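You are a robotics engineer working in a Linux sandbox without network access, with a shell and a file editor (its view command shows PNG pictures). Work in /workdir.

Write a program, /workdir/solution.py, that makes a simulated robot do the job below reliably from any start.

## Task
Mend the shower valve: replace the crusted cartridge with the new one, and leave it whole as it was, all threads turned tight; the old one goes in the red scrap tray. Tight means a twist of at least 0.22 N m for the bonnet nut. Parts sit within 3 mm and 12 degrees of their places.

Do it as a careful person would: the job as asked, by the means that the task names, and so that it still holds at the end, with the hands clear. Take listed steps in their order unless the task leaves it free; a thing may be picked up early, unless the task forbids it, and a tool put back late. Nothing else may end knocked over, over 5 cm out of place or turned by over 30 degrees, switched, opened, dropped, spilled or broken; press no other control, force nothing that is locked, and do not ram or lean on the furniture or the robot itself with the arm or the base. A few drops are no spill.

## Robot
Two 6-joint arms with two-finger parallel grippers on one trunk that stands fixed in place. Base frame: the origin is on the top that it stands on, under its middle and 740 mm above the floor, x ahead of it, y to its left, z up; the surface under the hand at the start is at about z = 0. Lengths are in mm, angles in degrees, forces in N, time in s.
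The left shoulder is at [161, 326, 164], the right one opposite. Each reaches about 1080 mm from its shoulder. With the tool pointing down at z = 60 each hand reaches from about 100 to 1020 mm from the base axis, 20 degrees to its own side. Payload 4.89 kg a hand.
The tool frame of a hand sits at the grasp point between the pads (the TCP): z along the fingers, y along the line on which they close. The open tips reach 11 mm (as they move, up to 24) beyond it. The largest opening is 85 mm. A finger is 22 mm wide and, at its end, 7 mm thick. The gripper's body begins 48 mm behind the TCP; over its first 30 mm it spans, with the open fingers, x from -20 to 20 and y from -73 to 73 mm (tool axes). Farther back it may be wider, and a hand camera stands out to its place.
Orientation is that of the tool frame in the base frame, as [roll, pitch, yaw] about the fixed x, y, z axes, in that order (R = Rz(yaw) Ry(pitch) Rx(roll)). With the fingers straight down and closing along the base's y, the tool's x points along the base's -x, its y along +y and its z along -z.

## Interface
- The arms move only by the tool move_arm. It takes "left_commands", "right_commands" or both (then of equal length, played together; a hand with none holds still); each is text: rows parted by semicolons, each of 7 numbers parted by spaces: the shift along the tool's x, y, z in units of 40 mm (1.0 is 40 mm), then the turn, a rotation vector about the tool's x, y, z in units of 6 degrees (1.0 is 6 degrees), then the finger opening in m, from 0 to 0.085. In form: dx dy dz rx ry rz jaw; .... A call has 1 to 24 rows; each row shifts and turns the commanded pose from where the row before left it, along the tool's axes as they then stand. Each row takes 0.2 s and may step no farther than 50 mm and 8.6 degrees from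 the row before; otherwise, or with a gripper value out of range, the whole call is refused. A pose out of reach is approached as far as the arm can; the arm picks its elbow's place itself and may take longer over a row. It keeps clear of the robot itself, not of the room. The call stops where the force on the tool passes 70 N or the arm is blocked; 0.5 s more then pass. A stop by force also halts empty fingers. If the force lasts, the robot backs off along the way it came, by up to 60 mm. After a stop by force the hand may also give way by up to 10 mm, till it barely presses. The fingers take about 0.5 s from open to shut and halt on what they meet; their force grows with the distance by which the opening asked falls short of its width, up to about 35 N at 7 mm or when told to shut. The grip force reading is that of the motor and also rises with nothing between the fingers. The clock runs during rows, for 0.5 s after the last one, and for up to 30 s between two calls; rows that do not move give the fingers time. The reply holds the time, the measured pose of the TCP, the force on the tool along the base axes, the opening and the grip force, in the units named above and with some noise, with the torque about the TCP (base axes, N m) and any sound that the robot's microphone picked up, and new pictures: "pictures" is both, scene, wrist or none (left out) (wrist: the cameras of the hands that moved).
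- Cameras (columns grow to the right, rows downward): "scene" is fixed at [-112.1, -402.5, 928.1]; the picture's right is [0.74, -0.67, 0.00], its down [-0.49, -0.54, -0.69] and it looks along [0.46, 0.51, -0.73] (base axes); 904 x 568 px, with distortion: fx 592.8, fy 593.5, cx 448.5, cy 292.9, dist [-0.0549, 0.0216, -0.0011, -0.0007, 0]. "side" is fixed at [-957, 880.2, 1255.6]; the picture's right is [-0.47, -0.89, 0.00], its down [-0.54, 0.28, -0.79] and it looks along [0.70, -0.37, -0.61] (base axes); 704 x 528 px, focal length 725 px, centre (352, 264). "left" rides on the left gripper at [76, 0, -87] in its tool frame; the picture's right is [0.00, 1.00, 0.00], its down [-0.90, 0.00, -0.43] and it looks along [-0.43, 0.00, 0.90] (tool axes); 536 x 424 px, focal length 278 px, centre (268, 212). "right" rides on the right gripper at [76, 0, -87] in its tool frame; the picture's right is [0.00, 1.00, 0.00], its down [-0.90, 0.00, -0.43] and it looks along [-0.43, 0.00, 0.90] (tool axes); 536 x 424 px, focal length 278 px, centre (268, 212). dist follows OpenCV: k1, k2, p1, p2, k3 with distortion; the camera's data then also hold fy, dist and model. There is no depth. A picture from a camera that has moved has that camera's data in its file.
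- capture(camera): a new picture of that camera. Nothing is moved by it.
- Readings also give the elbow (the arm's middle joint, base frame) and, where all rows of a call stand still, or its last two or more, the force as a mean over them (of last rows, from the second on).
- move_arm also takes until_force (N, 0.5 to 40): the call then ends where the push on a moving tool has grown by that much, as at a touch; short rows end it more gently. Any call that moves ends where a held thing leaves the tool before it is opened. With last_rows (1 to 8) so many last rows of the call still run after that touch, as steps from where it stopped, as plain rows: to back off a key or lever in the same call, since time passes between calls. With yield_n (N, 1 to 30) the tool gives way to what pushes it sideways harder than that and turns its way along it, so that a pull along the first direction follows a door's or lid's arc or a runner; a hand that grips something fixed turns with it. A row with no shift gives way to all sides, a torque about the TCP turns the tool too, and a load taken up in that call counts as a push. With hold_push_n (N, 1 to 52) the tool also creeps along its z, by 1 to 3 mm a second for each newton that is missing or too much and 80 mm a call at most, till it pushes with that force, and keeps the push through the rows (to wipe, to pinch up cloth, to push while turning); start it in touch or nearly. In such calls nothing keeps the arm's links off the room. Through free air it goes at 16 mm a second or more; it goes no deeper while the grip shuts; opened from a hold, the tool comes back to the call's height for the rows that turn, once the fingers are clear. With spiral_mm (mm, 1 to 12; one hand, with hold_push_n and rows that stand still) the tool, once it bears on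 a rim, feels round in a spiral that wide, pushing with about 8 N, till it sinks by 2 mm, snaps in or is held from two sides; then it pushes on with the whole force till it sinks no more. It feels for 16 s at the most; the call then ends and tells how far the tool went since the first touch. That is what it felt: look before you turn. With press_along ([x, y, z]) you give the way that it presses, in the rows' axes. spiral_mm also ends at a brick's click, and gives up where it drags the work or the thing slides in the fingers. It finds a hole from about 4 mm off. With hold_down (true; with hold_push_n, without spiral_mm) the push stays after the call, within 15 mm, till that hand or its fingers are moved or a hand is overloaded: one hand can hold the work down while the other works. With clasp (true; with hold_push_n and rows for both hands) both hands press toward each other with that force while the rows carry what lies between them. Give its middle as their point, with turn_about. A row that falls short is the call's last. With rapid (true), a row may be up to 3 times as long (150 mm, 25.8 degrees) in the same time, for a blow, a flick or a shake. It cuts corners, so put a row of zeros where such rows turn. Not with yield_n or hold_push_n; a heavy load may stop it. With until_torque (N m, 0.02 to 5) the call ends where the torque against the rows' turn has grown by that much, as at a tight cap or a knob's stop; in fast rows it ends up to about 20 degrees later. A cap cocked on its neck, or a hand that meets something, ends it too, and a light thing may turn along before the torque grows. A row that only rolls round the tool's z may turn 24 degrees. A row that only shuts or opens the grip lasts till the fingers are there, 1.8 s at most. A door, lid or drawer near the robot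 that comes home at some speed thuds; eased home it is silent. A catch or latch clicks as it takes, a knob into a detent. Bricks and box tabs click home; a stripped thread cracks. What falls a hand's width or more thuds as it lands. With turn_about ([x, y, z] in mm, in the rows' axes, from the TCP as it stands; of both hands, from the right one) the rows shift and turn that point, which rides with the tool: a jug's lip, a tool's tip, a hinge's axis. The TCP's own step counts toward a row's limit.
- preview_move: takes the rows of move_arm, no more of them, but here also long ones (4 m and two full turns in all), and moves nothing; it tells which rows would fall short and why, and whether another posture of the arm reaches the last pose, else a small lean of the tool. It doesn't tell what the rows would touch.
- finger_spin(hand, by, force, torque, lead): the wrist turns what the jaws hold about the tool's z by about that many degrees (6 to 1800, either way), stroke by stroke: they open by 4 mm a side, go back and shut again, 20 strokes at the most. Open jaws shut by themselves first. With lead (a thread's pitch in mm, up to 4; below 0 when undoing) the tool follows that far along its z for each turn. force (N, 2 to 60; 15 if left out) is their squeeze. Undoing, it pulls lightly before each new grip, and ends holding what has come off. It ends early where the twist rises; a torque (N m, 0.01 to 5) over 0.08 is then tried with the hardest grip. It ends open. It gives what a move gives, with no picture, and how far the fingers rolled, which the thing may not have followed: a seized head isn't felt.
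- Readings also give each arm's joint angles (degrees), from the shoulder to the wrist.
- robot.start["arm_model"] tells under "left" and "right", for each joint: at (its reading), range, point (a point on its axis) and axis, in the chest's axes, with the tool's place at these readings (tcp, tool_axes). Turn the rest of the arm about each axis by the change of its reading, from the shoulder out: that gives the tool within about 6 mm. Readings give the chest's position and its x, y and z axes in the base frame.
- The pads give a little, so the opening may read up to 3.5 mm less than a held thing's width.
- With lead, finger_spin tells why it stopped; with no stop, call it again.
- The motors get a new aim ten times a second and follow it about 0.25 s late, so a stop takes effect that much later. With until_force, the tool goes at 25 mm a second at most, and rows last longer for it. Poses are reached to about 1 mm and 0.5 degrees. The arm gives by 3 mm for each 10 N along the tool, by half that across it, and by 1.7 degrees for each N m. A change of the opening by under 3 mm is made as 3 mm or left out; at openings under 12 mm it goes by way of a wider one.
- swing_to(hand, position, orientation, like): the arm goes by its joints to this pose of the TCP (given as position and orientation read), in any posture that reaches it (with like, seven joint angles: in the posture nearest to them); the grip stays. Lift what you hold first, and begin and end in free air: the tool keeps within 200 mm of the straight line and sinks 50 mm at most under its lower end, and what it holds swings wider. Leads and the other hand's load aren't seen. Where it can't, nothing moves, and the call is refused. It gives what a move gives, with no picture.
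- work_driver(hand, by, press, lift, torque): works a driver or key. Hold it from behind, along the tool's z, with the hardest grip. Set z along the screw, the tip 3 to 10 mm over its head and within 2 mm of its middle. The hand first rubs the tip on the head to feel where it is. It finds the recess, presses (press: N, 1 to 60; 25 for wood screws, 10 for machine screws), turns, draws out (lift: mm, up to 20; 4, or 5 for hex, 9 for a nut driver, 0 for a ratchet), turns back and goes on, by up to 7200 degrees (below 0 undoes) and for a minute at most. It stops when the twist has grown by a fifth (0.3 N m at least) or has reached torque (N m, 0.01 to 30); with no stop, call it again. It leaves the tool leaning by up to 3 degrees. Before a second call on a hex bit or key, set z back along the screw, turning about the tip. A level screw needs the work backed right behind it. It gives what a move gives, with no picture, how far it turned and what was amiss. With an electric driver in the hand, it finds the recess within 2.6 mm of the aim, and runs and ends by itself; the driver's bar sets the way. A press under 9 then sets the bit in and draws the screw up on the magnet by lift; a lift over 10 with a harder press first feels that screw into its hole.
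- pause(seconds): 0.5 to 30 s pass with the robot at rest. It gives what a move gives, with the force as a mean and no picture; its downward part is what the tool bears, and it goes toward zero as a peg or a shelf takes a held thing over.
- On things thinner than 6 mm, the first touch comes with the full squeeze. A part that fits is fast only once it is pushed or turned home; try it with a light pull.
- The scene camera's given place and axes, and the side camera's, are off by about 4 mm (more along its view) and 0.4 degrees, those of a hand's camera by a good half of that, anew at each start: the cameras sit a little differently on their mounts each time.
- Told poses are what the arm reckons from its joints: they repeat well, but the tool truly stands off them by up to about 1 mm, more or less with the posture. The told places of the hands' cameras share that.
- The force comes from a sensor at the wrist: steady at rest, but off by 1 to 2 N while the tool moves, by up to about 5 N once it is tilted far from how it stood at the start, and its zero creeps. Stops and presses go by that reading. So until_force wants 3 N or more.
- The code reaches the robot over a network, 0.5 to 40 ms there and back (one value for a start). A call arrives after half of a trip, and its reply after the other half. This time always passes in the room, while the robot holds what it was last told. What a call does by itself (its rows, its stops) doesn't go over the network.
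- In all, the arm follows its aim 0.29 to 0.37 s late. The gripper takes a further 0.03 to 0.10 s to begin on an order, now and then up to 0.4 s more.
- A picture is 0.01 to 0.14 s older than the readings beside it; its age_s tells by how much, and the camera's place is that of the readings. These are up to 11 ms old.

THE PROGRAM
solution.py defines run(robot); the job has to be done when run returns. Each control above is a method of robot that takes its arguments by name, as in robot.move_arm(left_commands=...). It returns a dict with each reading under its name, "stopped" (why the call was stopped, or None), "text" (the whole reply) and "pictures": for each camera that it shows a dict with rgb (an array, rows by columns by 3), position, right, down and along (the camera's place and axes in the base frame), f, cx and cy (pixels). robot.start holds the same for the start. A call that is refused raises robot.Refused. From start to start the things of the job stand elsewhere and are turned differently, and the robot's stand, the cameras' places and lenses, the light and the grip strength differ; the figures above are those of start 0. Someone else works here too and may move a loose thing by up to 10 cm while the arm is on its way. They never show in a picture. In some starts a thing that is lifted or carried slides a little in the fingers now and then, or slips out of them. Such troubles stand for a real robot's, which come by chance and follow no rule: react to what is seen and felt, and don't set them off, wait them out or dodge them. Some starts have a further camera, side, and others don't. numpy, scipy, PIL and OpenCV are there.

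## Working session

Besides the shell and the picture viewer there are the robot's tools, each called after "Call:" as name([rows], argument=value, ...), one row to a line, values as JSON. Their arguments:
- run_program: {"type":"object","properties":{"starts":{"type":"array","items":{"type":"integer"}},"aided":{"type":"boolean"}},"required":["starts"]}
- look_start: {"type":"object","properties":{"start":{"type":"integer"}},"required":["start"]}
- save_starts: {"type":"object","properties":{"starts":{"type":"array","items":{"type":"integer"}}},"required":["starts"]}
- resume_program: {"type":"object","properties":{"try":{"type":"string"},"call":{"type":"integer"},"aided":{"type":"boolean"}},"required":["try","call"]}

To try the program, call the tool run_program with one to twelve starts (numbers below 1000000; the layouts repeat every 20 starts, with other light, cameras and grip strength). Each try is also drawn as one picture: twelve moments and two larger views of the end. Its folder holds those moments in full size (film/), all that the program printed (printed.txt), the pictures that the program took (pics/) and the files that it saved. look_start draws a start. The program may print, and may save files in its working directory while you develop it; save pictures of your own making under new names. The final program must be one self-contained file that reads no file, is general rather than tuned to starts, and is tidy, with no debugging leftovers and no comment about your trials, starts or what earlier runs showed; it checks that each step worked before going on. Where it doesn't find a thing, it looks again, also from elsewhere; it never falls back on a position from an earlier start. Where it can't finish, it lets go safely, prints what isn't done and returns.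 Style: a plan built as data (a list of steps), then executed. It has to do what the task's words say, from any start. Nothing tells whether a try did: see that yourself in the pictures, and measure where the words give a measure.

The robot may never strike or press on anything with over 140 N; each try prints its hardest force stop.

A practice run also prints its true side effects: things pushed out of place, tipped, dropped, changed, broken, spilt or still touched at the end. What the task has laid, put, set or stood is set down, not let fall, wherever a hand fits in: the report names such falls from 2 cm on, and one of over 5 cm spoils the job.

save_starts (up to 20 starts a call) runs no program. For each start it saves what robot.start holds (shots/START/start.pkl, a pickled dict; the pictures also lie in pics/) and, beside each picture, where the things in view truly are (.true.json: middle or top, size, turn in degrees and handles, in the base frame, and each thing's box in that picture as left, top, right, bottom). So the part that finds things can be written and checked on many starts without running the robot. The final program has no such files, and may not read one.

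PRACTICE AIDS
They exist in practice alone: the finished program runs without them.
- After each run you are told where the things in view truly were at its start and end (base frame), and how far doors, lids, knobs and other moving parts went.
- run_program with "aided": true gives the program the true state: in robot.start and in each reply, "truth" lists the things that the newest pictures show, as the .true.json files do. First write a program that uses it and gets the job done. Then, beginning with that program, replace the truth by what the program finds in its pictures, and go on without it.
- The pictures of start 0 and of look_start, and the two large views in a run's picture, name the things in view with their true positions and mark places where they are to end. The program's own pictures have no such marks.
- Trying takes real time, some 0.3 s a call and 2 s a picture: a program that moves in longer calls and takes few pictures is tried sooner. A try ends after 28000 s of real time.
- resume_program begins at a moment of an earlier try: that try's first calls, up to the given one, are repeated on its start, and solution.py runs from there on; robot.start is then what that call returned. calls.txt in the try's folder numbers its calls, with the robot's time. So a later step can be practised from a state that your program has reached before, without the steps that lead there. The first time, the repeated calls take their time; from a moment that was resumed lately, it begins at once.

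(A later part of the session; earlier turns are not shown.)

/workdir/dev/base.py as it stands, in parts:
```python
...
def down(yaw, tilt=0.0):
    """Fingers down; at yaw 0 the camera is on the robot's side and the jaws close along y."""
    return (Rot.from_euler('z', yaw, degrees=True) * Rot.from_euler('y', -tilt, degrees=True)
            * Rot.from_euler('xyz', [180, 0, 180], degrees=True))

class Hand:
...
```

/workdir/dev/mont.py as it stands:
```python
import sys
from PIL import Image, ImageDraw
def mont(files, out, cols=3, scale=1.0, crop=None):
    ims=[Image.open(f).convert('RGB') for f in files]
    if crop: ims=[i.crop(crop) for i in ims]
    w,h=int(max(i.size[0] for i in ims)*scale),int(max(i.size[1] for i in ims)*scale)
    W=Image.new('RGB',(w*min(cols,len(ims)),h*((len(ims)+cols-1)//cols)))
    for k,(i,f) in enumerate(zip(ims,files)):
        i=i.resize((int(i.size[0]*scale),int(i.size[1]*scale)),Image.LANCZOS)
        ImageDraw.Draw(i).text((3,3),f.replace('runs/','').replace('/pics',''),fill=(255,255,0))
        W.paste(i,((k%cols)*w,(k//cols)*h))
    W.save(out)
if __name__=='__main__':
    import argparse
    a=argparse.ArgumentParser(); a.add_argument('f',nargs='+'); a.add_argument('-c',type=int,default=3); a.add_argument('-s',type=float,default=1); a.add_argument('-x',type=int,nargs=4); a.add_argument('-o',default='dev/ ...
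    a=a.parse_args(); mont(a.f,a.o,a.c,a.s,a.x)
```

```bash
cd /workdir && d=$(ls -d runs/* | tail -1); echo $d; cat $d/printed.txt | cut -c1-220 | head -12; ls $d/pics/*.png | wc -l;  python3 dev/mont.py $(ls $d/pics/*right.png | tail -12) -c 3; tail -2 $d/calls.txt
```

```text
runs/005_start4
 t=160.7 [310.8 190.2  93.2] [179.7, -0.1, -0.2] F [-0.3 -0.1 -1.5] T [-0.01 -0.02  0.01] w 54.0 44.4 stop: it has come off its thread and is still held
[56.0, 29.4, 0.0, 91.0, 120.2, 90.2, -123.8]
    TRUE {'name': 'bonnet nut', 'centre': [310.0, 190.0, 179.0], 'size': [54.0, 54.0, 32.0], 'yaw': 89.0, 'tilt': 0, 'foot_top_z': [163.0, 196.0]}
touch t=168.2 [306.1 187.3 188. ] [179.0, 0.1, 52.0] F [-0.1  0.  -1.1] T [-0.01  0.02  0.  ] w 54.0 44.9 stop: None
    TRUE {'name': 'bonnet nut', 'centre': [306.0, 187.0, 177.0], 'size': [54.0, 54.0, 32.0], 'yaw': 141.0, 'tilt': 1, 'foot_top_z': [160.0, 193.0]}
    TRUE {'name': 'bonnet nut', 'centre': [310.0, 190.0, 76.0], 'size': [54.0, 54.0, 32.0], 'yaw': 136.0, 'tilt': 0, 'foot_top_z': [60.0, 92.0]}
grip t=182.4 [310.7 189.8  93.4] [179.8, 0.0, 179.9] F [-1.3 -2.3 11.4] T [-0.06  0.08  0.01] w 52.0 43.8 stop: None
    TRUE {'name': 'crusted cartridge', 'centre': [308.0, 190.0, 77.0], 'size': [35.0, 39.0, 82.0], 'yaw': -90.0, 'tilt': 0, 'foot_top_z': [36.0, 118.0]}
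pull t=183.2 [310.7 189.8  93.4] [179.8, 0.1, 179.9] F [ 3.  -1.7 10.6] T [-0.07  0.14  0.03] w 52.0 43.8 stop: None
pull t=184.1 [310.7 189.9  93.4] [179.9, 0.1, -179.7] F [ 5.8 -3.6  6. ] T [ 0.32  0.14 -0.04] w 52.0 44.1 stop: None
pull t=184.9 [309.8 190.2  95.8] [-179.8, -0.1, 179.8] F [ 2.8 -0.3 -2. ] T [ 0.01 -0.05  0.  ] w 52.0 43.6 stop: None
pull t=185.7 [308.1 190.2 102.9] [-179.7, -0.1, -179.7] F [ 0.3  0.  -1.1] T [-0.03  0.05 -0.02] w 52.0 44.0 stop: None
13
71 205.7 s move_arm
72 208.7 s move_arm
```

View /workdir/dev/a.png

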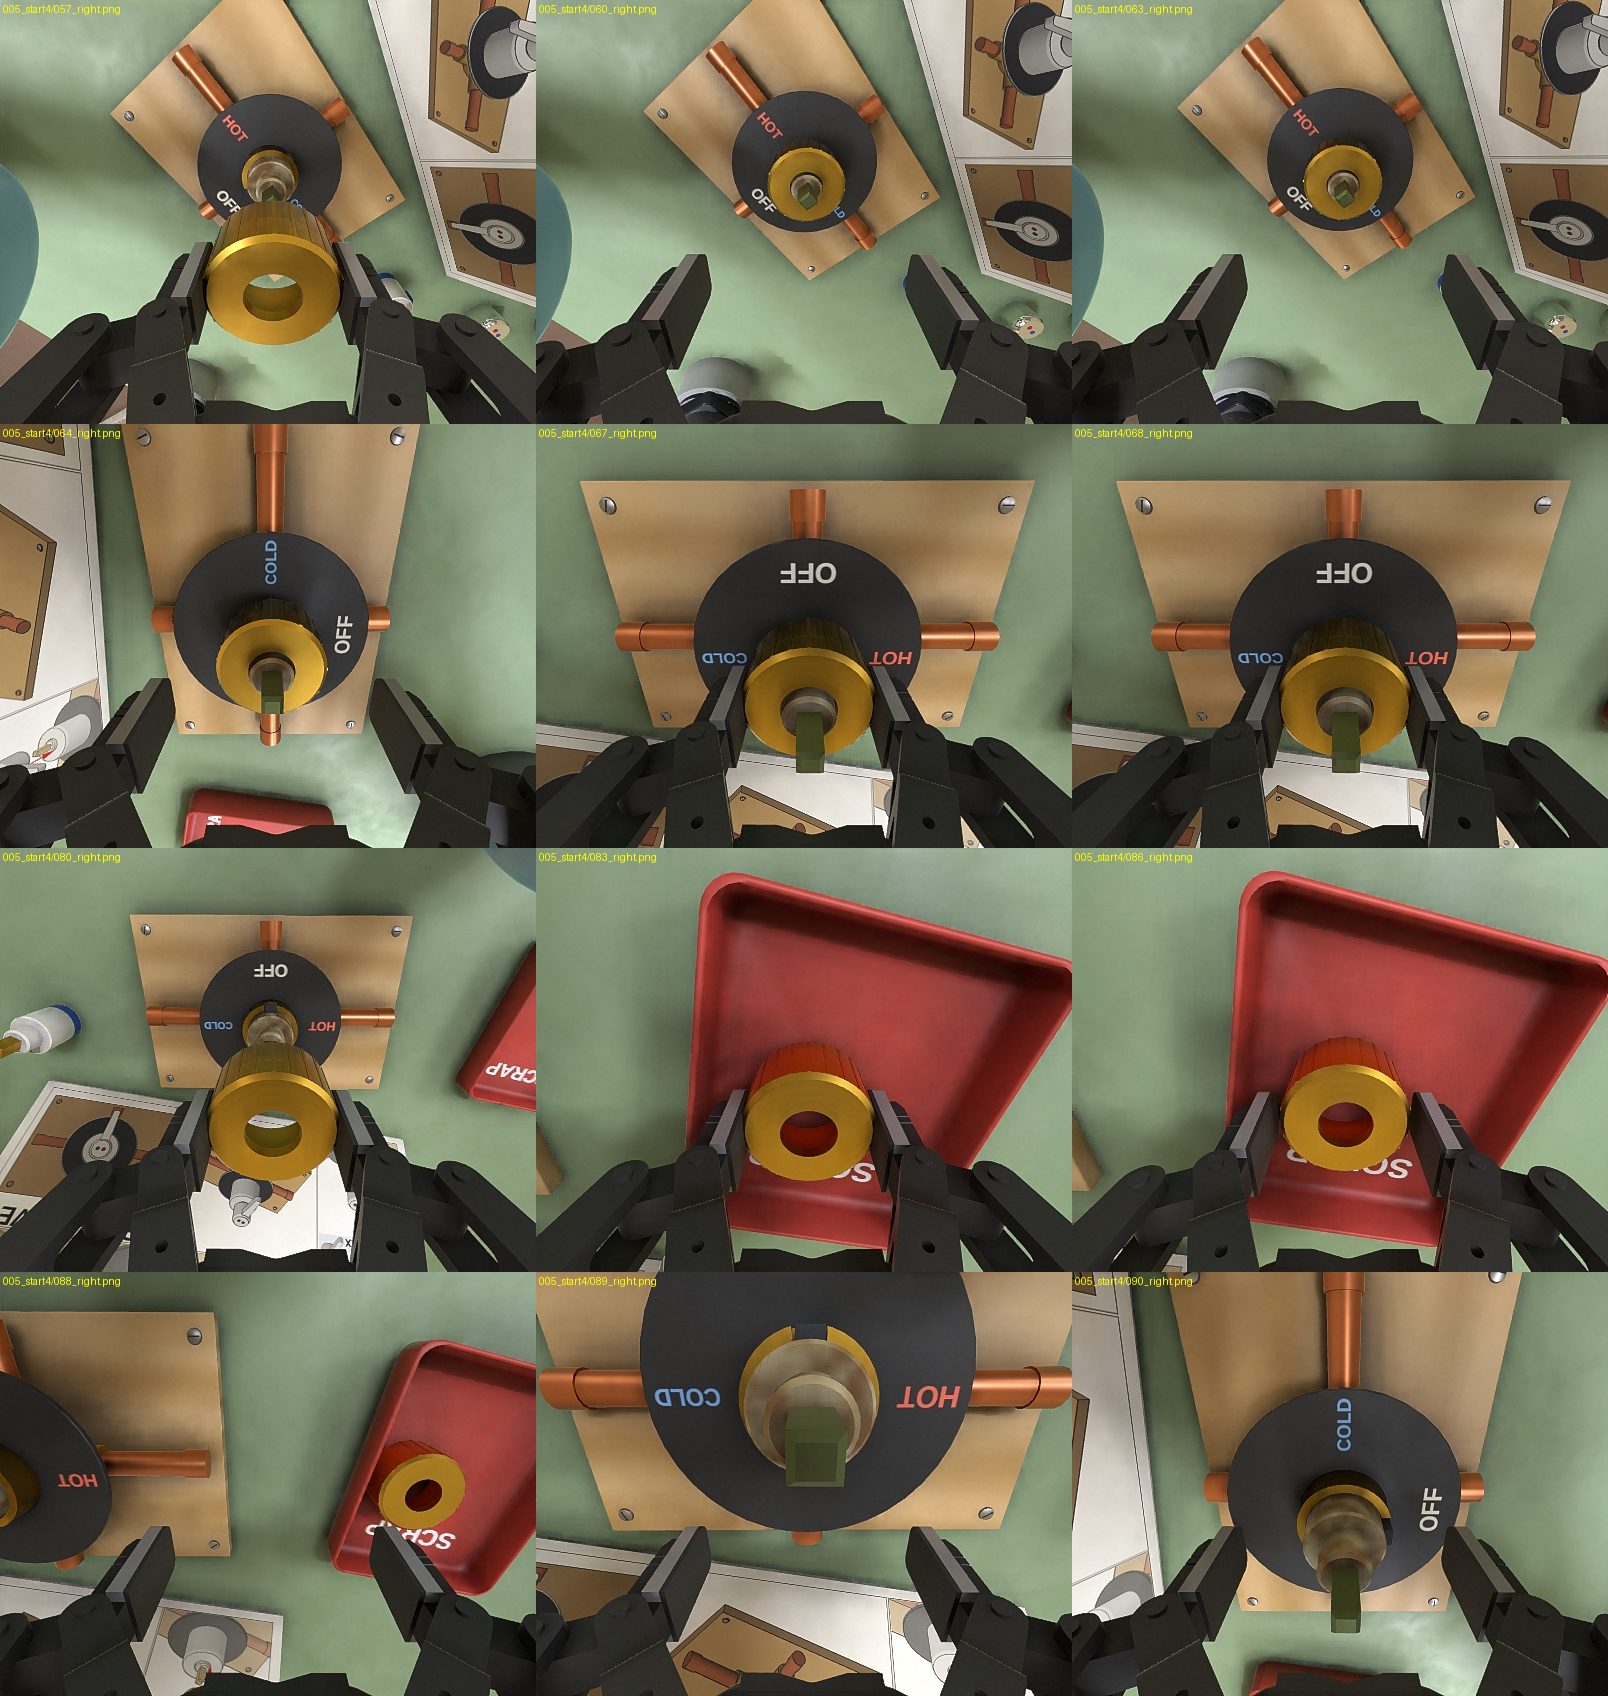

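```bash
cd /workdir && cat dev/base.py > solution.py && cat >> solution.py <<'EOF'
import time
def run(robot):
    L, R = Hand(robot, 'left'), Hand(robot, 'right')
    print([m for m in dir(robot) if not m.startswith('_')])
    def pv(H, pts):
        rows = []
        p0, R0 = H.p, H.R
        for p, yaw in pts:
            R1 = down(yaw); p = np.array(p, float)
            rows.append([*(R0.inv().apply(p - p0) / 40), *(np.degrees((R0.inv() * R1).as_rotvec()) / 6), 0.085])
            p0, R0 = p, R1
        t = time.time()
        try:
            r = robot.preview_move(**{H.side + '_commands': ';'.join(' '.join('%.5f' % v for v in r) for r in rows)})
            print(pts, '\n   ', {k: v for k, v in r.items() if k != 'text'}, '\n', r['text'], time.time() - t)
        except robot.Refused as e:
            print('refused', e)
    pv(L, [((330, 400, 300), 0), ((330, 400, 60), 0)])
    pv(L, [((240, 428, 300), 0), ((240, 428, 60), 0)])
    pv(L, [((275, 440, 300), 90), ((275, 440, 60), 90)])
    pv(L, [((275, 440, 300), -90), ((275, 440, 60), -90)])
    pv(R, [((275, 390, 300), 0), ((275, 390, 60), 0)])
    pv(R, [((86, 145, 300), 0), ((86, 145, 60), 0)])
    pv(R, [((400, 0, 300), -100), ((400, 0, 300), -190)])
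EOF
```

```text
(no output)
```

Call:
run_program(starts=[4])

```text
start 4: the program ran to its end; ended at 0 s after 7 calls; force stops 0; side effects: none; picture: runs/006_start4/film.png
truly, at the start (base frame, mm): new cartridge middle [324.0, -23.0, 41.0], turned 62.0 degrees; lever handle middle [282.0, 190.0, 113.0], turned -90.0 degrees; trim sleeve middle [310.0, 190.0, 72.0], turned -90.0 degrees; red scrap tray top [329.0, 474.0, 4.0], turned -103.0 degrees; leaflet middle [525.0, 131.0, 133.0], turned -101.0 degrees; green coil middle [510.0, 730.0, 14.0], turned -173.0 degrees; scrap tray middle [329.0, 474.0, 15.0], turned -103.0 degrees
truly, at the end (base frame, mm): new cartridge middle [324.0, -23.0, 41.0], turned 62.0 degrees; lever handle middle [282.0, 190.0, 113.0], turned -90.0 degrees; trim sleeve middle [310.0, 190.0, 72.0], turned -90.0 degrees; red scrap tray top [329.0, 474.0, 4.0], turned -103.0 degrees; leaflet middle [525.0, 131.0, 133.0], turned -101.0 degrees; green coil middle [510.0, 730.0, 14.0], turned -173.0 degrees; scrap tray middle [329.0, 474.0, 15.0], turned -103.0 degrees
: None, 'every row is in reach': '', 'pictures': {}} 
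 every row is in reach 0.08272695541381836
[((240, 428, 300), 0), ((240, 428, 60), 0)] 
    {'stopped': None, 'left hand would fall short': "row 1, 2 (row 1: the arm would meet the robot's body; short by 13.0 mm and 0.0 degrees; no clear posture reaches the last pose from here; it does with the tool turned by [-11.0, 11.0, 0.0] degrees about the base axes)", 'pictures': {}} 
 left hand would fall short: row 1, 2 (row 1: the arm would meet the robot's body; short by 13.0 mm and 0.0 degrees; no clear posture reaches the last pose from here; it does with the tool turned by [-11.0, 11.0, 0.0] degrees about the base axes) 0.10512614250183105
[((275, 440, 300), 90), ((275, 440, 60), 90)] 
    {'stopped': None, 'every row is in reach': '', 'pictures': {}} 
 every row is in reach 0.07867550849914551
[((275, 440, 300), -90), ((275, 440, 60), -90)] 
    {'stopped': None, 'every row is in reach': '', 'pictures': {}} 
 every row is in reach 0.07343363761901855
[((275, 390, 300), 0), ((275, 390, 60), 0)] 
    {'stopped': None, 'right hand would fall short': 'row 1, 2 (row 1: the arm would meet the other arm; short by 17.0 mm and 0.0 degrees; no clear posture reaches the last pose from here; it does with the tool turned by [0.0, 15.0, 0.0] degrees about the base axes)', 'pictures': {}} 
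 right hand would fall short: row 1, 2 (row 1: the arm would meet the other arm; short by 17.0 mm and 0.0 degrees; no clear posture reaches the last pose from here; it does with the tool turned by [0.0, 15.0, 0.0] degrees about the base axes) 0.09137129783630371
[((86, 145, 300), 0), ((86, 145, 60), 0)] 
    {'stopped': None, 'right hand would fall short': 'row 1, 2 (row 1: the arm would meet the other arm; short by 79.0 mm and 0.0 degrees; another posture of the arm reaches the last pose)', 'pictures': {}} 
 right hand would fall short: row 1, 2 (row 1: the arm would meet the other arm; short by 79.0 mm and 0.0 degrees; another posture of the arm reaches the last pose) 0.11820316314697266
[((400, 0, 300), -100), ((400, 0, 300), -190)] 
    {'stopped': None, 'right hand would fall short': 'row 2 (row 2: joint 6 at its end (1 is at the shoulder); short by 2.0 mm and 51.0 degrees; another posture of the arm reaches the last pose)', 'pictures': {}} 
 right hand would fall short: row 2 (row 2: joint 6 at its end (1 is at the shoulder); short by 2.0 mm and 51.0 degrees; another posture of the arm reaches the last pose) 0.07840728759765625
```

```bash
cd /workdir && d=$(ls -d runs/* | tail -1); echo $d; cat $d/printed.txt | cut -c1-900 | head -20; python3 - <<'EOF'
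from PIL import Image
W=Image.new('RGB',(704*2,528*2))
for i,s in enumerate([9,16,18,13]):
    W.paste(Image.open(f'/workdir/shots/{s}/pics/000_side.png'),((i%2)*704,(i//2)*528))
W.save('/workdir/dev/a.png')
EOF
```

```text
runs/006_start4
['Refused', 'start']
[((330, 400, 300), 0), ((330, 400, 60), 0)] 
    {'stopped': None, 'every row is in reach': '', 'pictures': {}} 
 every row is in reach 0.08272695541381836
[((240, 428, 300), 0), ((240, 428, 60), 0)] 
    {'stopped': None, 'left hand would fall short': "row 1, 2 (row 1: the arm would meet the robot's body; short by 13.0 mm and 0.0 degrees; no clear posture reaches the last pose from here; it does with the tool turned by [-11.0, 11.0, 0.0] degrees about the base axes)", 'pictures': {}} 
 left hand would fall short: row 1, 2 (row 1: the arm would meet the robot's body; short by 13.0 mm and 0.0 degrees; no clear posture reaches the last pose from here; it does with the tool turned by [-11.0, 11.0, 0.0] degrees about the base axes) 0.10512614250183105
[((275, 440, 300), 90), ((275, 440, 60), 90)] 
    {'stopped': None, 'every row is in reach': '', 'pictures': {}} 
 every row is in reach 0.07867550849914551
[((275, 440, 300), -90), ((275, 440, 60), -90)] 
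    {'stopped': None, 'every row is in reach': '', 'pictures': {}} 
 every row is in reach 0.07343363761901855
[((275, 390, 300), 0), ((275, 390, 60), 0)] 
    {'stopped': None, 'right hand would fall short': 'row 1, 2 (row 1: the arm would meet the other arm; short by 17.0 mm and 0.0 degrees; no clear posture reaches the last pose from here; it does with the tool turned by [0.0, 15.0, 0.0] degrees about the base axes)', 'pictures': {}} 
 right hand would fall short: row 1, 2 (row 1: the arm would meet the other arm; short by 17.0 mm and 0.0 degrees; no clear posture reaches the last pose from here; it does with the tool turned by [0.0, 15.0, 0.0] degrees about the base axes) 0.09137129783630371
[((86, 145, 300), 0), ((86, 145, 60), 0)] 
    {'stopped': None, 'right hand would fall short': 'row 1, 2 (row 1: the arm would meet the other arm; short by 79.0 mm and 0.0 degrees; another posture of the arm reaches the last pose)', 'pictures': {}} 
 right hand would fall short: row 1, 2 (row 1: the arm would meet the other arm; short by 79.0 mm and 0.0 degrees; another posture of the arm reaches the last pose) 0.11820316314697266
[((400, 0, 300), -100), ((400, 0, 300), -190)] 
```

View /workdir/dev/a.png

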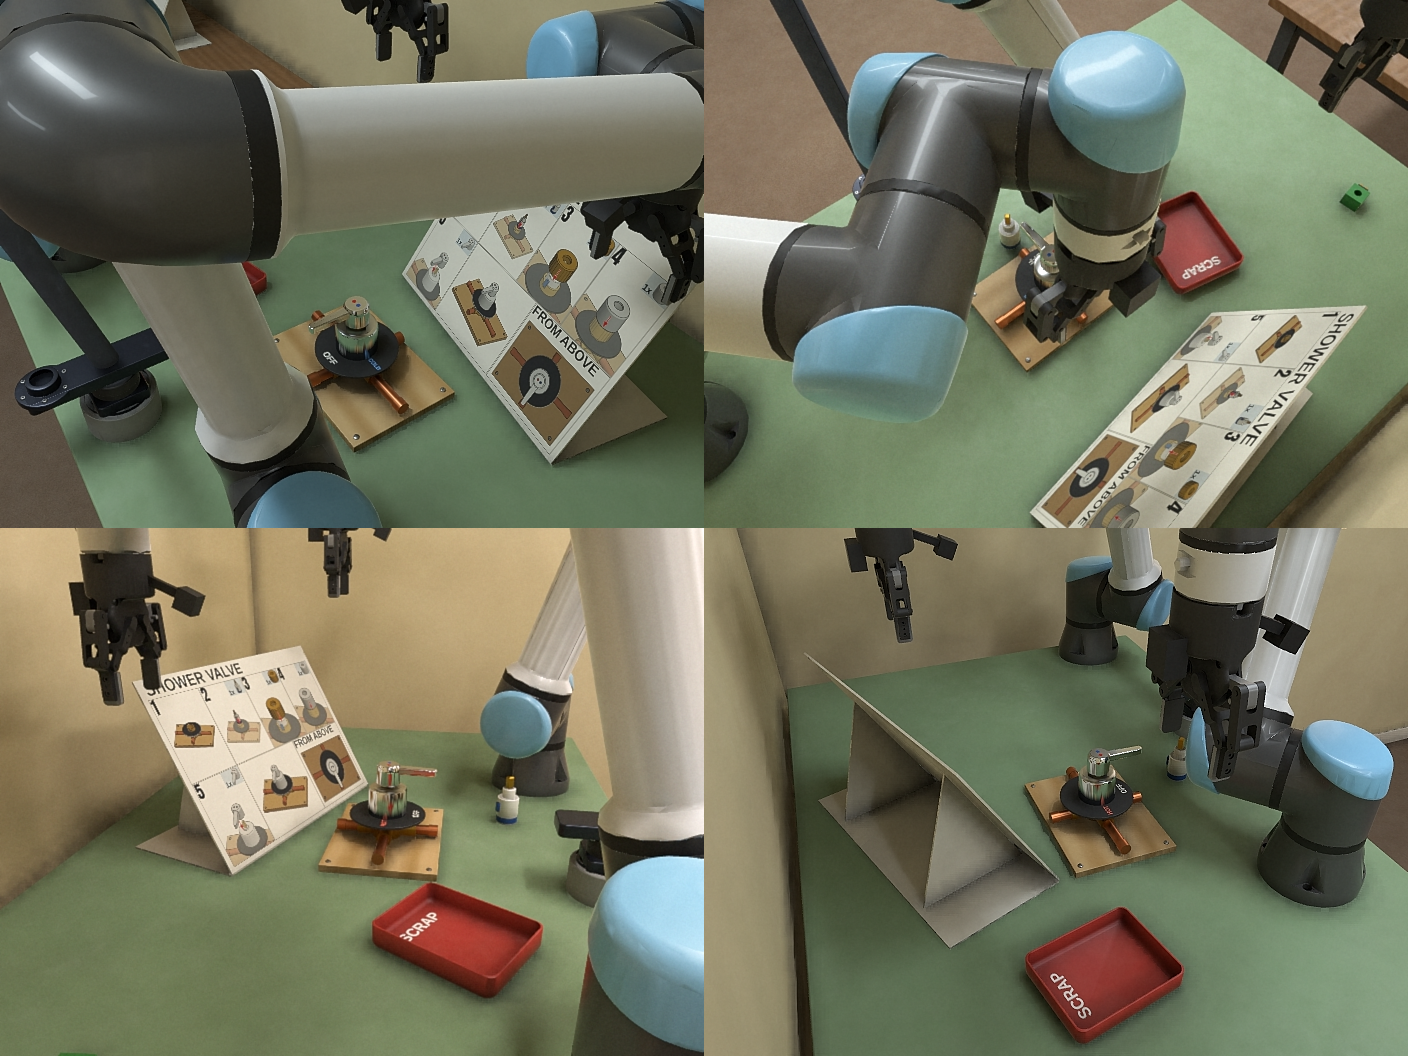

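```bash
cd /workdir && cat > dev/base.py <<'EOF'
import json, pickle
import numpy as np
import cv2
from scipy.spatial.transform import Rotation as Rot

def down(yaw, tilt=0.0):
    return (Rot.from_euler('z', yaw, degrees=True) * Rot.from_euler('y', -tilt, degrees=True)
            * Rot.from_euler('xyz', [180, 0, 180], degrees=True))

def wrap(a): return (a + 180) % 360 - 180

class Hand:
    def __init__(s, robot, side):
        s.robot, s.side = robot, side
        s.sign = 1 if side == 'right' else -1
        s.take(robot.start); s.sync()
        s.jaw = 85 if robot.start[side + '_gripper_force'] < 10 else 0
        s.log = []
    def take(s, r):
        s.r = r
        s.p = np.array(r[s.side + '_position'], float)
        s.R = Rot.from_euler('xyz', r[s.side + '_orientation'], degrees=True)
        s.f = np.array(r[s.side + '_ft_force'], float)
        s.tq = np.array(r[s.side + '_torque'], float)
        s.width = r[s.side + '_gripper_width']
        s.q = r[s.side + '_joint angles']
        y = s.R.apply([0, 1, 0]); yaw = np.degrees(np.arctan2(-y[0], y[1]))
        g = s.sign * (s.q[0] - s.q[6])
        s.yaw = g + wrap(yaw - g)
        return r
    def sync(s):
        s.cp, s.cR, s.cyaw = s.p.copy(), s.R, s.yaw
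    def rows(s, rows, **kw):
        txt = ';'.join(' '.join('%.6f' % v for v in r) for r in rows)
        return s.take(s.robot.move_arm(**{s.side + '_commands': txt}, **kw))
    def plan(s, p, yaw, tilt, step):
        lean0 = (down(s.cyaw).inv() * s.cR).as_rotvec(); lean1 = (down(0).inv() * down(0, tilt)).as_rotvec()
        n = int(max(1, np.ceil(np.linalg.norm(p - s.cp) / step), np.ceil((abs(yaw - s.cyaw) + np.degrees(np.linalg.norm(lean1 - lean0))) / 8)))
        out, p0, R0 = [], s.cp, s.cR
        for i in range(1, n + 1):
            t = i / n
            p1 = s.cp + t * (p - s.cp); R1 = down(s.cyaw + t * (yaw - s.cyaw)) * Rot.from_rotvec(lean0 + t * (lean1 - lean0))
            out.append([*(R0.inv().apply(p1 - p0) / 40), *(np.degrees((R0.inv() * R1).as_rotvec()) / 6), s.jaw / 1000])
            p0, R0 = p1, R1
        return out
    def go(s, p, yaw=None, tilt=0, jaw=None, step=40, **kw):
        if jaw is not None: s.jaw = jaw
        p = np.array(p, float); yaw = s.cyaw if yaw is None else yaw
        rows = s.plan(p, yaw, tilt, step)
        for i in range(0, len(rows), 24):
            r = s.rows(rows[i:i + 24], **kw)
            if r['stopped']: break
        if r['stopped'] or 'short' in r['text'] or 'hold_push_n' in kw or 'yield_n' in kw:
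            if 'short' in r['text']: print('SHORT', brief(r))
            s.sync()
        else:
            s.cp, s.cR, s.cyaw = p, down(yaw, tilt), yaw
        return r
    def grip(s, jaw, **kw):
        s.jaw = jaw
        return s.rows([[0, 0, 0, 0, 0, 0, jaw / 1000]], **kw)
    def show(s, tag=''):
        r = s.r
        print(tag, 't=%.1f' % r['time'], s.p, 'err', (s.p - s.cp).round(1), np.degrees((s.R * s.cR.inv()).as_rotvec()).round(1), 'yaw %.1f' % s.yaw, 'F', s.f, 'T', s.tq, 'w', s.width, (r['stopped'] or '')[:30])
    def look(s):
        return s.robot.capture(camera=s.side)

def truth(r, *names):
    for t in r.get('truth') or []:
        if not names or any(n in t['name'] for n in names):
            print('    TRUE', t['name'], t.get('centre'), t['yaw'], t.get('tilt'), t.get('foot_top_z'))

def brief(r):
    return ' | '.join(l for l in r['text'].split('\n') if not l.startswith(('left_', 'right_', 'chest', 'time', 'left joints', 'right joints')))
EOF
cat dev/base.py > solution.py && cat >> solution.py <<'EOF'

def run(robot):
    L, R = Hand(robot, 'left'), Hand(robot, 'right')
    L.go([250, 750, 380], 60); L.show()
    R.go([310, 190, 190], step=15); R.show()
    R.go([310, 190, 190], 0); R.show()
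    R.go([400, -260, 190], 0); R.show()
    R.go([400, -260, 45], 0); R.show()
    R.go([400, -260, 10], 0, until_force=4); R.show('touch')
    R.grip(85); R.go([400, -260, 110], 0, pictures='wrist'); truth(R.r, 'nut'); R.show()
    R.go([400, -260, 200], 0); R.show()
    R.go([310, 190, 200], 0); R.show()
    R.go([310, 190, 120], 0, pictures='wrist'); R.show()
    R.go([310, 190, 95], 0, jaw=50, pictures='wrist'); R.show()
    R.grip(0, pictures='wrist'); R.show('grip'); truth(R.r, 'crust')
    for k in range(10):
        R.go([310, 190, 98 + 3 * k], 0); R.show('pull')
    R.go([310, 190, 190], 0, pictures='wrist'); truth(R.r, 'crust')
    R.go([329, 440, 190], 60); R.show()
    R.go([329, 460, 80], 60); R.show()
    R.go([329, 460, 40], 60, until_force=4, pictures='wrist'); R.show('touch'); truth(R.r, 'crust')
    R.grip(60); R.go([329, 460, 190], 60, pictures='wrist'); truth(R.r, 'crust')
    R.go([310, 190, 190], 0)
    R.go([310, 190, 90], 0, jaw=85, pictures='wrist')
    R.go([370, 190, 90], 0, pictures='wrist')
    R.go([310, 190, 90], 90, pictures='wrist')
    R.go([310, 190, 90], 180, pictures='wrist')
    R.go([310, 190, 190], 90)
    R.go([324, -23, 190], -28)
    R.go([324, -23, 100], -28, pictures='wrist')
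    R.go([324, -23, 100], 152, pictures='wrist')
EOF
```

```text
(no output)
```

Call:
resume_program(try="004_start4", call=37, aided=true)

```text
start 4: the program ran to its end; ended at 226 s after 38 calls; force stops 0; side effects: shower cartridge old was dropped, not set down; picture: runs/007_start4/film.png
truly, at the start (base frame, mm): new cartridge middle [324.0, -23.0, 41.0], turned 62.0 degrees; lever handle middle [282.0, 190.0, 113.0], turned -90.0 degrees; trim sleeve middle [310.0, 190.0, 72.0], turned -90.0 degrees; red scrap tray top [329.0, 474.0, 4.0], turned -103.0 degrees; leaflet middle [525.0, 131.0, 133.0], turned -101.0 degrees; green coil middle [510.0, 730.0, 14.0], turned -173.0 degrees; scrap tray middle [329.0, 474.0, 15.0], turned -103.0 degrees
truly, at the end (base frame, mm): new cartridge middle [324.0, -23.0, 41.0], turned 62.0 degrees; lever handle middle [372.0, -150.0, 16.0], turned -90.0 degrees; bonnet nut middle [401.0, -260.0, 16.0], turned -91.0 degrees; trim sleeve middle [481.0, -229.0, 22.0], turned -90.0 degrees; crusted cartridge middle [370.0, 367.0, 19.0], turned -56.0 degrees; red scrap tray top [329.0, 474.0, 4.0], turned -103.0 degrees; leaflet middle [525.0, 131.0, 133.0], turned -101.0 degrees; green coil middle [510.0, 730.0, 14.0], turned -173.0 degrees
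103.9] err [-0.9 -0.6 -0.1] [ 0.   0.1 -0.1] yaw -0.1 F [ 0.1  0.2 -0.4] T [-0.04  0.01 -0.03] w 34.7 
pull t=190.7 [309.  189.6 106.5] err [-1.  -0.4 -0.5] [ 0.   0.1 -0.1] yaw -0.1 F [ 0.2  0.4 -0.2] T [-0.08  0.04  0.  ] w 34.7 
pull t=191.5 [309.1 189.8 110.4] err [-0.9 -0.2  0.4] [ 0.   0.1 -0.1] yaw -0.1 F [ 0.2  0.  -0.5] T [-0.03  0.06 -0.03] w 34.7 
pull t=192.3 [309.  189.7 113.1] err [-1.  -0.3  0.1] [ 0.   0.1 -0.1] yaw -0.1 F [ 0.  -0.1 -0.4] T [ 0.02  0.03 -0.03] w 34.7 
pull t=193.2 [309.  189.6 116.1] err [-1.  -0.4  0.1] [ 0.   0.1 -0.1] yaw -0.1 F [ 0.1  0.  -0.5] T [-0.03  0.02  0.01] w 34.7 
pull t=194.0 [309.  189.6 118.8] err [-1.  -0.4 -0.2] [ 0.   0.2 -0.1] yaw -0.1 F [ 0.2 -0.1 -0.6] T [-0.01  0.05  0.  ] w 34.7 
pull t=194.8 [308.9 189.5 122. ] err [-1.1 -0.5  0. ] [ 0.   0.1 -0.1] yaw -0.1 F [ 0.4  0.3 -0.7] T [-0.06  0.06 -0.02] w 34.7 
pull t=195.7 [308.7 189.6 124.9] err [-1.3 -0.4 -0.1] [ 0.   0.1 -0.1] yaw -0.1 F [ 0.3  0.1 -0.4] T [-0.03  0.05 -0.02] w 34.7 
    TRUE crusted cartridge [308.0, 190.0, 171.0] -90.0 0 [130.0, 212.0]
SHORT right hand out of reach, approached as far as the arm can: row 5 (row 5: the arm would meet the other arm; short by 13.0 mm and 3.0 degrees)
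 t=198.4 [318.9 332.8 189.9] err [0. 0. 0.] [0. 0. 0.] yaw 34.7 F [0.1 0.2 0. ] T [-0.04  0.04 -0.01] w 34.7 
SHORT right hand out of reach, approached as far as the arm can: row 1 (row 1: the arm would meet the other arm; short by 34.0 mm and 5.0 degrees)
 t=199.2 [318.9 332.9 189.7] err [0. 0. 0.] [0. 0. 0.] yaw 34.6 F [ 0.4  0.2 -0.2] T [-0.04  0.07 -0.01] w 34.7 
SHORT right hand out of reach, approached as far as the arm can: row 1 (row 1: the arm would meet the other arm; short by 39.0 mm and 5.0 degrees)
touch t=200.1 [318.9 332.9 189.8] err [0. 0. 0.] [0. 0. 0.] yaw 34.6 F [ 0.3  0.2 -0.2] T [-0.04  0.06  0.  ] w 34.7 
    TRUE crusted cartridge [319.0, 333.0, 172.0] -55.0 0 [131.0, 213.0]
SHORT right hand out of reach, approached as far as the arm can: row 3 (row 3: joint 3 at its end (1 is at the shoulder); short by 6.0 mm and 1.0 degrees) | the left upper arm leant on something, up to 5 N
    TRUE crusted cartridge [370.0, 367.0, 19.0] -56.0 90 [0.0, 39.0]
SHORT right hand out of reach, approached as far as the arm can: row 2 (row 2: the arm would meet the other arm; short by 7.0 mm and 2.0 degrees)
SHORT right hand out of reach, approached as far as the arm can: row 1 (row 1: the arm would meet the other arm; short by 40.0 mm and 8.0 degrees)
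```

```bash
cd /workdir && d=$(ls -d runs/* | tail -1); echo $d; cat $d/printed.txt | cut -c1-220 | head -14; ls $d/pics/*.png | wc -l;  python3 dev/mont.py $(ls $d/pics/*right.png | tail -12) -c 3; tail -2 $d/calls.txt
```

```text
runs/007_start4
 t=162.9 [249.6 749.8 379.9] err [-0.4 -0.2 -0.1] [-0.   0.   0.1] yaw 60.1 F [-0.2  0.4 -0.2] T [-0.04 -0.04  0.04] w 85.1 
 t=164.9 [310.4 189.9 190.4] err [ 0.4 -0.1  0.4] [-0.3 -0.1  0. ] yaw 179.8 F [ 0.1  0.1 -1.6] T [ 0.    0.02 -0.01] w 54.0 
 t=170.1 [310.1 189.5 189.7] err [ 0.1 -0.5 -0.3] [-0.1  0.1  0.3] yaw 0.3 F [ 0.   0.2 -1.3] T [-0.02  0.04  0.  ] w 54.0 
 t=173.2 [ 400.1 -260.2  190.7] err [ 0.1 -0.2  0.7] [-0.2  0.1 -0.1] yaw -0.1 F [-0.2  0.3 -0.8] T [-0.09  0.   -0.02] w 54.0 
 t=174.6 [ 400.2 -260.3   45.8] err [ 0.2 -0.3  0.8] [-0.2  0.1 -0.1] yaw -0.1 F [ 0.3 -0.1 -0.3] T [ 0.    0.05 -0.01] w 54.0 
touch t=176.3 [ 400.5 -260.2   27.3] err [0. 0. 0.] [0. 0. 0.] yaw -0.1 F [0.1 0.1 1.1] T [ 0.08  0.06 -0.01] w 54.0 stopped in row 1 (right hand):
    TRUE bonnet nut [401.0, -260.0, 16.0] -91.0 0 [0.0, 32.0]
 t=178.8 [ 400.1 -260.4  110.2] err [ 0.1 -0.4  0.2] [-0.1  0.1 -0.1] yaw -0.1 F [ 0.1 -0.1 -0.1] T [ 0.    0.03 -0.02] w 85.1 
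 t=180.0 [ 399.4 -260.5  199.5] err [-0.6 -0.5 -0.5] [-0.1  0.1 -0.1] yaw -0.1 F [ 0.2  0.1 -0.1] T [-0.03  0.03 -0.01] w 85.1 
 t=183.2 [308.1 189.7 199.4] err [-1.9 -0.3 -0.6] [-0.1  0.1 -0.1] yaw -0.1 F [0.3 0.  0.5] T [ 0.01  0.03 -0.02] w 85.1 
 t=184.2 [308.8 189.5 120.1] err [-1.2 -0.5  0.1] [-0.1  0.2 -0.1] yaw -0.1 F [-0.1 -0.2  0.4] T [ 0.02 -0.01 -0.01] w 85.1 
 t=185.7 [308.7 189.8  94.7] err [-1.3 -0.2 -0.3] [-0.1  0.2 -0.1] yaw -0.1 F [ 0.  -0.1  0.4] T [0.02 0.02 0.02] w 50.0 
grip t=187.3 [309.1 189.3  94.9] err [-0.9 -0.7 -0.1] [ 0.   0.1 -0.1] yaw -0.1 F [-0.1 -0.2  0.6] T [0.03 0.03 0.  ] w 34.7 
    TRUE crusted cartridge [309.0, 190.0, 77.0] -90.0 0 [36.0, 118.0]
13
74 220.3 s move_arm
75 225.6 s move_arm
```

View /workdir/dev/a.png

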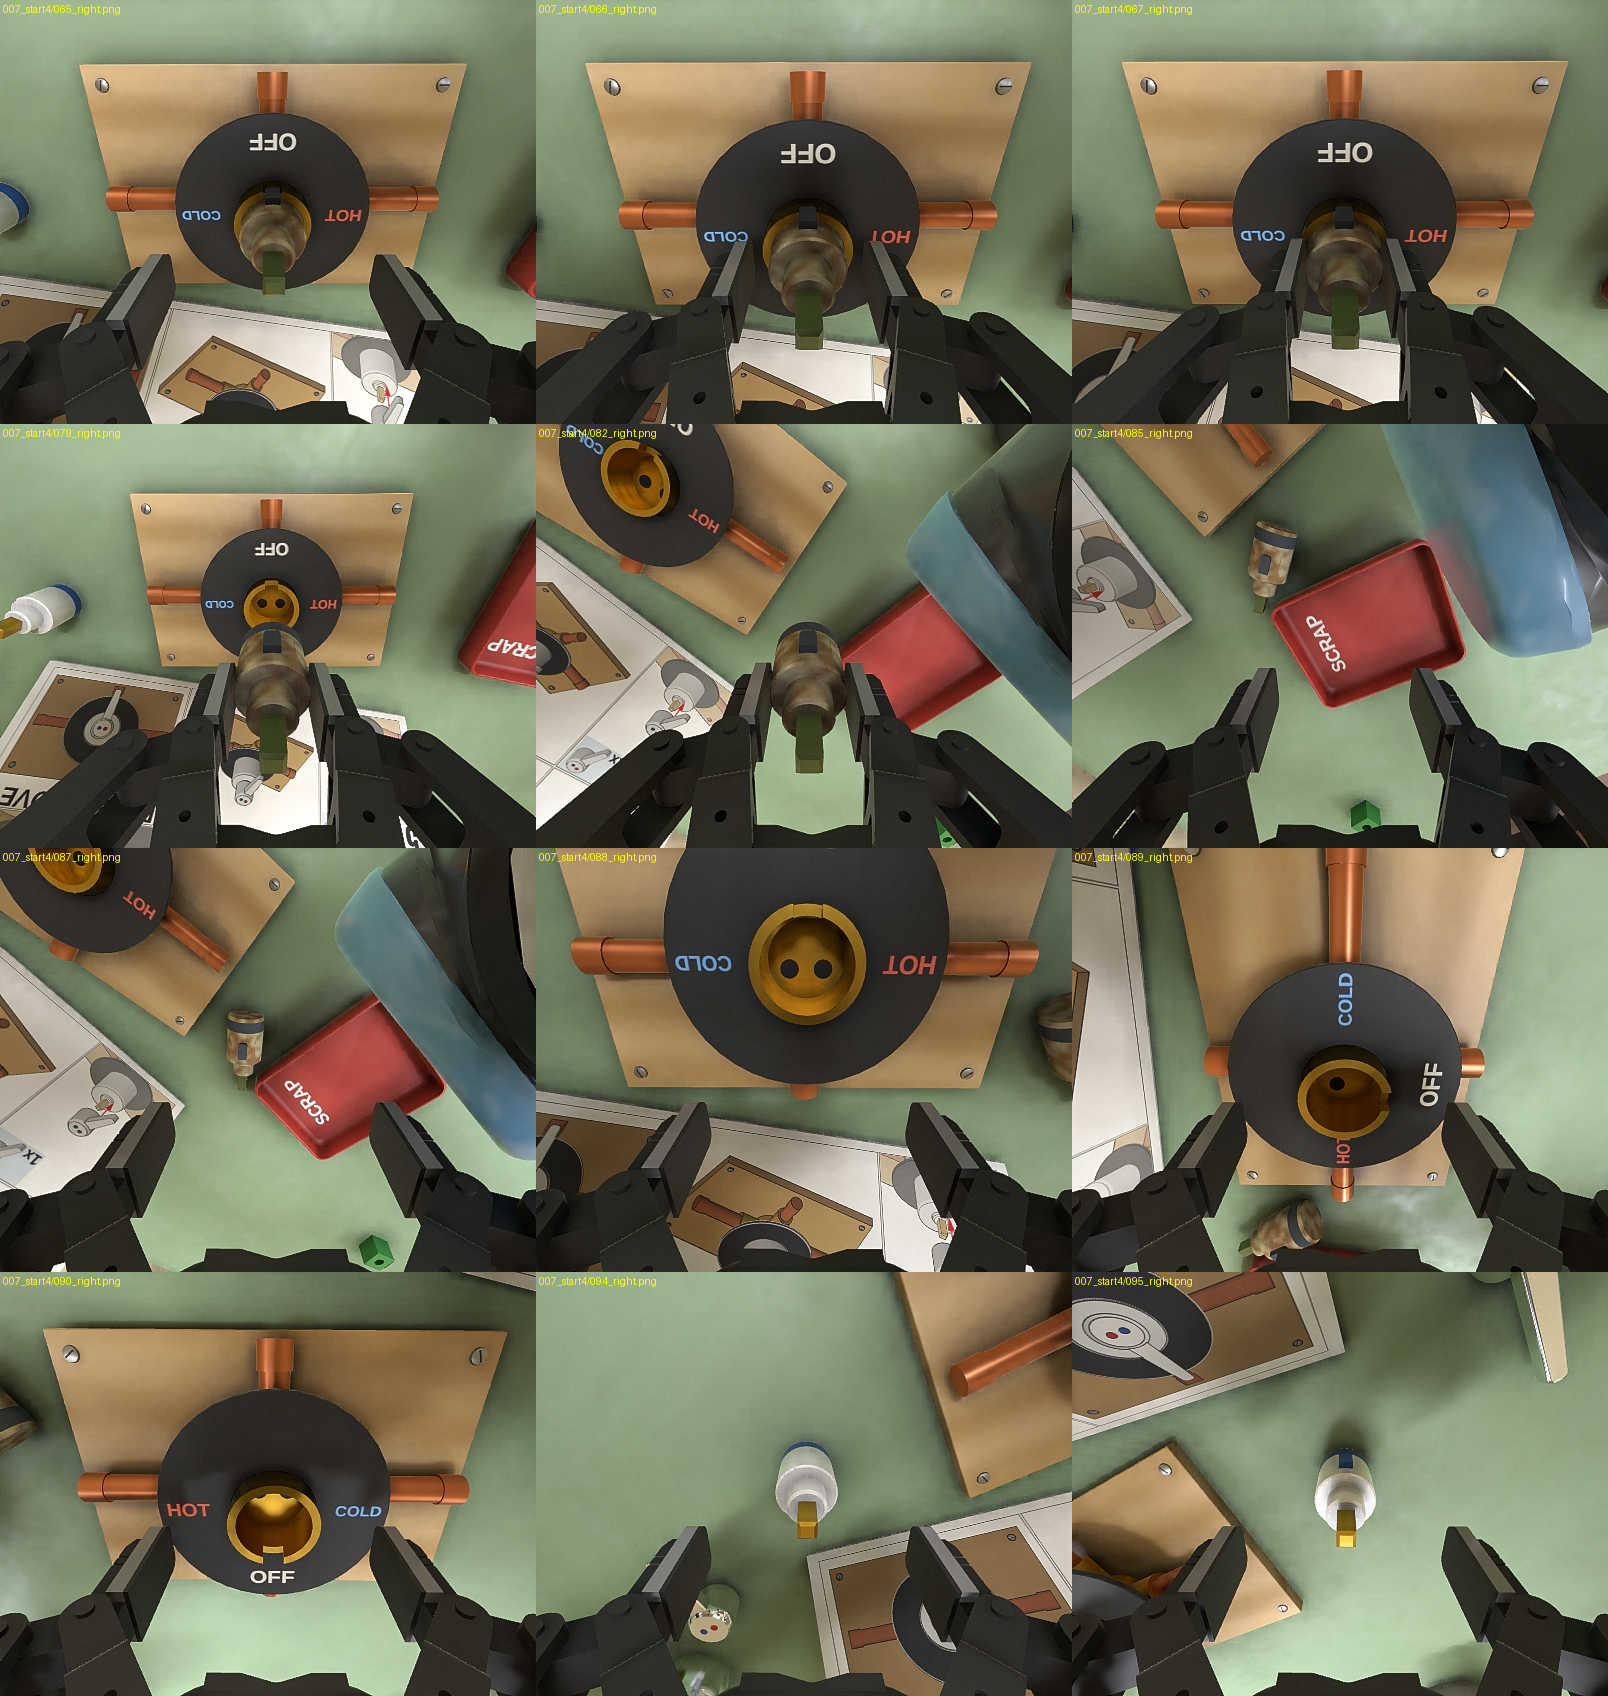

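```bash
cd /workdir && cat dev/base.py > solution.py && cat >> solution.py <<'EOF'

def play(R, p, yaw, name, turn=False):
    p = np.array(p, float)
    for d in ([1,0,0],[-1,0,0],[0,1,0],[0,-1,0]):
        for k in (1.5, 3):
            R.go(p + k * np.array(d), yaw); print('   play', d, k, (R.p - p).round(1), R.f)
        R.go(p, yaw)
    if turn:
        for k in (3, 6, 9, 0, -3, -6, -9, 0):
            R.go(p, yaw + k); print('   turn', k, round(R.yaw - yaw, 1), R.f, R.tq)

def run(robot):
    L, R = Hand(robot, 'left'), Hand(robot, 'right')
    L.go([450, 650, 380], 0)
    R.go([325.5, -23.8, 59], 152, jaw=50); R.show()
    R.grip(0, pictures='wrist'); R.show('grip'); truth(R.r, 'new')
    R.go([325.5, -23.8, 170], 152)
    R.go([310, 190, 170], 0)
    R.go([310, 190, 130], 0, pictures='wrist'); R.show(); truth(R.r, 'new')
    R.go([310, 190, 100], 0, until_force=6, pictures='wrist'); R.show(); truth(R.r, 'new')
    play(R, [310, 190, 100], 0, 'new', True)
    R.go([310, 190, 88], 0, until_force=6, pictures='wrist'); R.show(); truth(R.r, 'new')
    R.grip(60); R.go([310, 190, 170], 0, pictures='wrist', jaw=85); truth(R.r, 'new')
    R.go([401, -260, 170], 0)
    R.go([401, -260, 27], 0); R.grip(0); R.show('grip')
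    R.go([401, -260, 170], 0)
    R.go([310, 190, 170], 0)
    R.go([310, 190, 100], 0, until_force=6, pictures='wrist'); R.show(); truth(R.r, 'nut')
    R.go([310, 190, 80], 0, until_force=4, pictures='wrist'); R.show(); truth(R.r, 'nut')
    z = R.p[2] + 1.5
    R.go([310, 190, z], 0)
    play(R, [310, 190, z], 0, 'nut')
    R.go([310, 190, z - 5], 0, until_force=4); R.show()
    for k in range(3):
        R.take(robot.finger_spin(hand='right', by=720, force=30, lead=1.5, torque=0.35)); R.sync(); R.show('spin'); print(brief(R.r)); truth(R.look(), 'nut')
        if R.r['stopped']: break
EOF
```

```text
(no output)
```

Call:
resume_program(try="007_start4", call=75, aided=true)

```text
start 4: the program ran to its end; ended at 384 s after 55 calls; force stops 0; side effects: shower cartridge old was dropped, not set down; picture: runs/008_start4/film.png
truly, at the start (base frame, mm): new cartridge middle [324.0, -23.0, 41.0], turned 62.0 degrees; lever handle middle [282.0, 190.0, 113.0], turned -90.0 degrees; trim sleeve middle [310.0, 190.0, 72.0], turned -90.0 degrees; red scrap tray top [329.0, 474.0, 4.0], turned -103.0 degrees; leaflet middle [525.0, 131.0, 133.0], turned -101.0 degrees; green coil middle [510.0, 730.0, 14.0], turned -173.0 degrees; scrap tray middle [329.0, 474.0, 15.0], turned -103.0 degrees
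truly, at the end (base frame, mm): new cartridge middle [308.0, 190.0, 77.0], turned -91.0 degrees; lever handle middle [372.0, -150.0, 16.0], turned -90.0 degrees; bonnet nut middle [310.0, 190.0, 71.0], turned 140.0 degrees; crusted cartridge middle [373.0, 363.0, 19.0], turned -62.0 degrees; red scrap tray top [329.0, 474.0, 4.0], turned -103.0 degrees; leaflet middle [525.0, 131.0, 133.0], turned -101.0 degrees; scrap tray middle [329.0, 474.0, 15.0], turned -103.0 degrees; green coil middle [510.0, 730.0, 14.0], turned -173.0 degrees
1, 0] 1.5 [-1.3  0.6 -0.3] [-8.5 -5.1  1.2]
   play [0, 1, 0] 3 [-1.6  0.8 -0.7] [-7.1 -7.3  1.4]
   play [0, -1, 0] 1.5 [-1.5 -0.3 -0.3] [-7.4  1.8 -0.7]
   play [0, -1, 0] 3 [-1.5 -1.1 -0.3] [-7.9  6.7 -0.1]
   turn 3 2.8 [-7.8 -1.1 -0.5] [ 0.03  0.3  -0.03]
   turn 6 5.1 [-8.4  0.6  0.9] [-0.05  0.23 -0.28]
   turn 9 7.9 [-7.7  0.1  1.1] [-0.1  0.2 -0.6]
   turn 0 -0.1 [-5.8  1.4 -0.9] [0.03 0.22 0.05]
   turn -3 -2.8 [-6.3 -0.7  0.8] [-0.02  0.17  0.19]
   turn -6 -4.8 [-5.8 -4.2  1.9] [-0.11  0.09  0.69]
   turn -9 -7.8 [-4.4 -3.5 -0.9] [ 0.03 -0.02  0.64]
   turn 0 -0.4 [-4.5 -1.3 -0.2] [-0.03  0.23  0.  ]
 t=256.6 [309.7 189.7  96.4] err [0. 0. 0.] [0. 0. 0.] yaw -0.3 F [-0.7 -0.2  1.3] T [0.04 0.04 0.01] w 34.7 stopped in row 1 (right hand):
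    TRUE new cartridge [309.0, 190.0, 78.0] -89.0 2 [36.0, 119.0]
    TRUE new cartridge [308.0, 190.0, 77.0] -89.0 0 [36.0, 118.0]
grip t=265.0 [ 402.9 -259.8   26.1] err [ 1.9  0.2 -0.9] [-0.1 -0.   0.2] yaw 0.2 F [ 0.4 -0.6  0.3] T [0.05 0.08 0.02] w 53.6 
 t=273.0 [310.8 190.3  99.1] err [ 0.8  0.3 -0.9] [ 0.1 -0.2  0.1] yaw 0.1 F [ 0.2  0.1 -0.9] T [-0.01  0.05  0.  ] w 53.6 
    TRUE bonnet nut [308.0, 190.0, 89.0] -95.0 0 [72.0, 105.0]
 t=274.4 [312.  190.4  90.8] err [0. 0. 0.] [0. 0. 0.] yaw 0.1 F [-0.2 -0.1 -0.5] T [ 0.01  0.02 -0.02] w 53.6 stopped in row 1 (right hand):
    TRUE bonnet nut [310.0, 190.0, 80.0] -96.0 0 [64.0, 96.0]
   play [1, 0, 0] 1.5 [ 0.9 -0.2  0.4] [0.  0.  0.6]
   play [1, 0, 0] 3 [ 2.4 -0.1 -0.1] [ 0.1 -0.1 -0.7]
   play [-1, 0, 0] 1.5 [-1.2 -0.1  0.3] [3.2 0.  0.8]
   play [-1, 0, 0] 3 [-1.6 -0.1  0.4] [ 8.6  0.7 -0.2]
   play [0, 1, 0] 1.5 [-0.4  1.   0.1] [ 0.7 -0.8  0.1]
   play [0, 1, 0] 3 [-0.1  1.9  0.6] [ 1.6 -3.   0.2]
   play [0, -1, 0] 1.5 [-0.6 -1.3  0.5] [0.5 0.5 0.4]
   play [0, -1, 0] 3 [-0.3 -2.   0.5] [1.7 2.3 0. ]
 t=286.1 [309.2 189.9  92.8] err [0. 0. 0.] [0. 0. 0.] yaw 0.1 F [-0.3 -0.6  0.8] T [ 0.05 -0.01 -0.01] w 53.6 stopped in row 1 (right hand):
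spin t=337.2 [310.6 190.   89.1] err [0. 0. 0.] [0. 0. 0.] yaw -0.2 F [0.7 0.  0.1] T [-0.02  0.12 -0.01] w 67.7 
fingers rolled: 720.0 | strokes: 6
    TRUE bonnet nut [310.0, 190.0, 73.0] -98.0 0 [57.0, 89.0]
spin t=384.0 [310.5 190.3  87.7] err [0. 0. 0.] [0. 0. 0.] yaw 65.7 F [0.4 0.1 0.2] T [-0.05  0.05  0.01] w 67.7 the twist at the wrist rose to
fingers rolled: 461.0 | strokes: 6 | stopped: the twist at the wrist rose to the torque asked for
    TRUE bonnet nut [310.0, 190.0, 71.0] 140.0 0 [55.0, 87.0]
```

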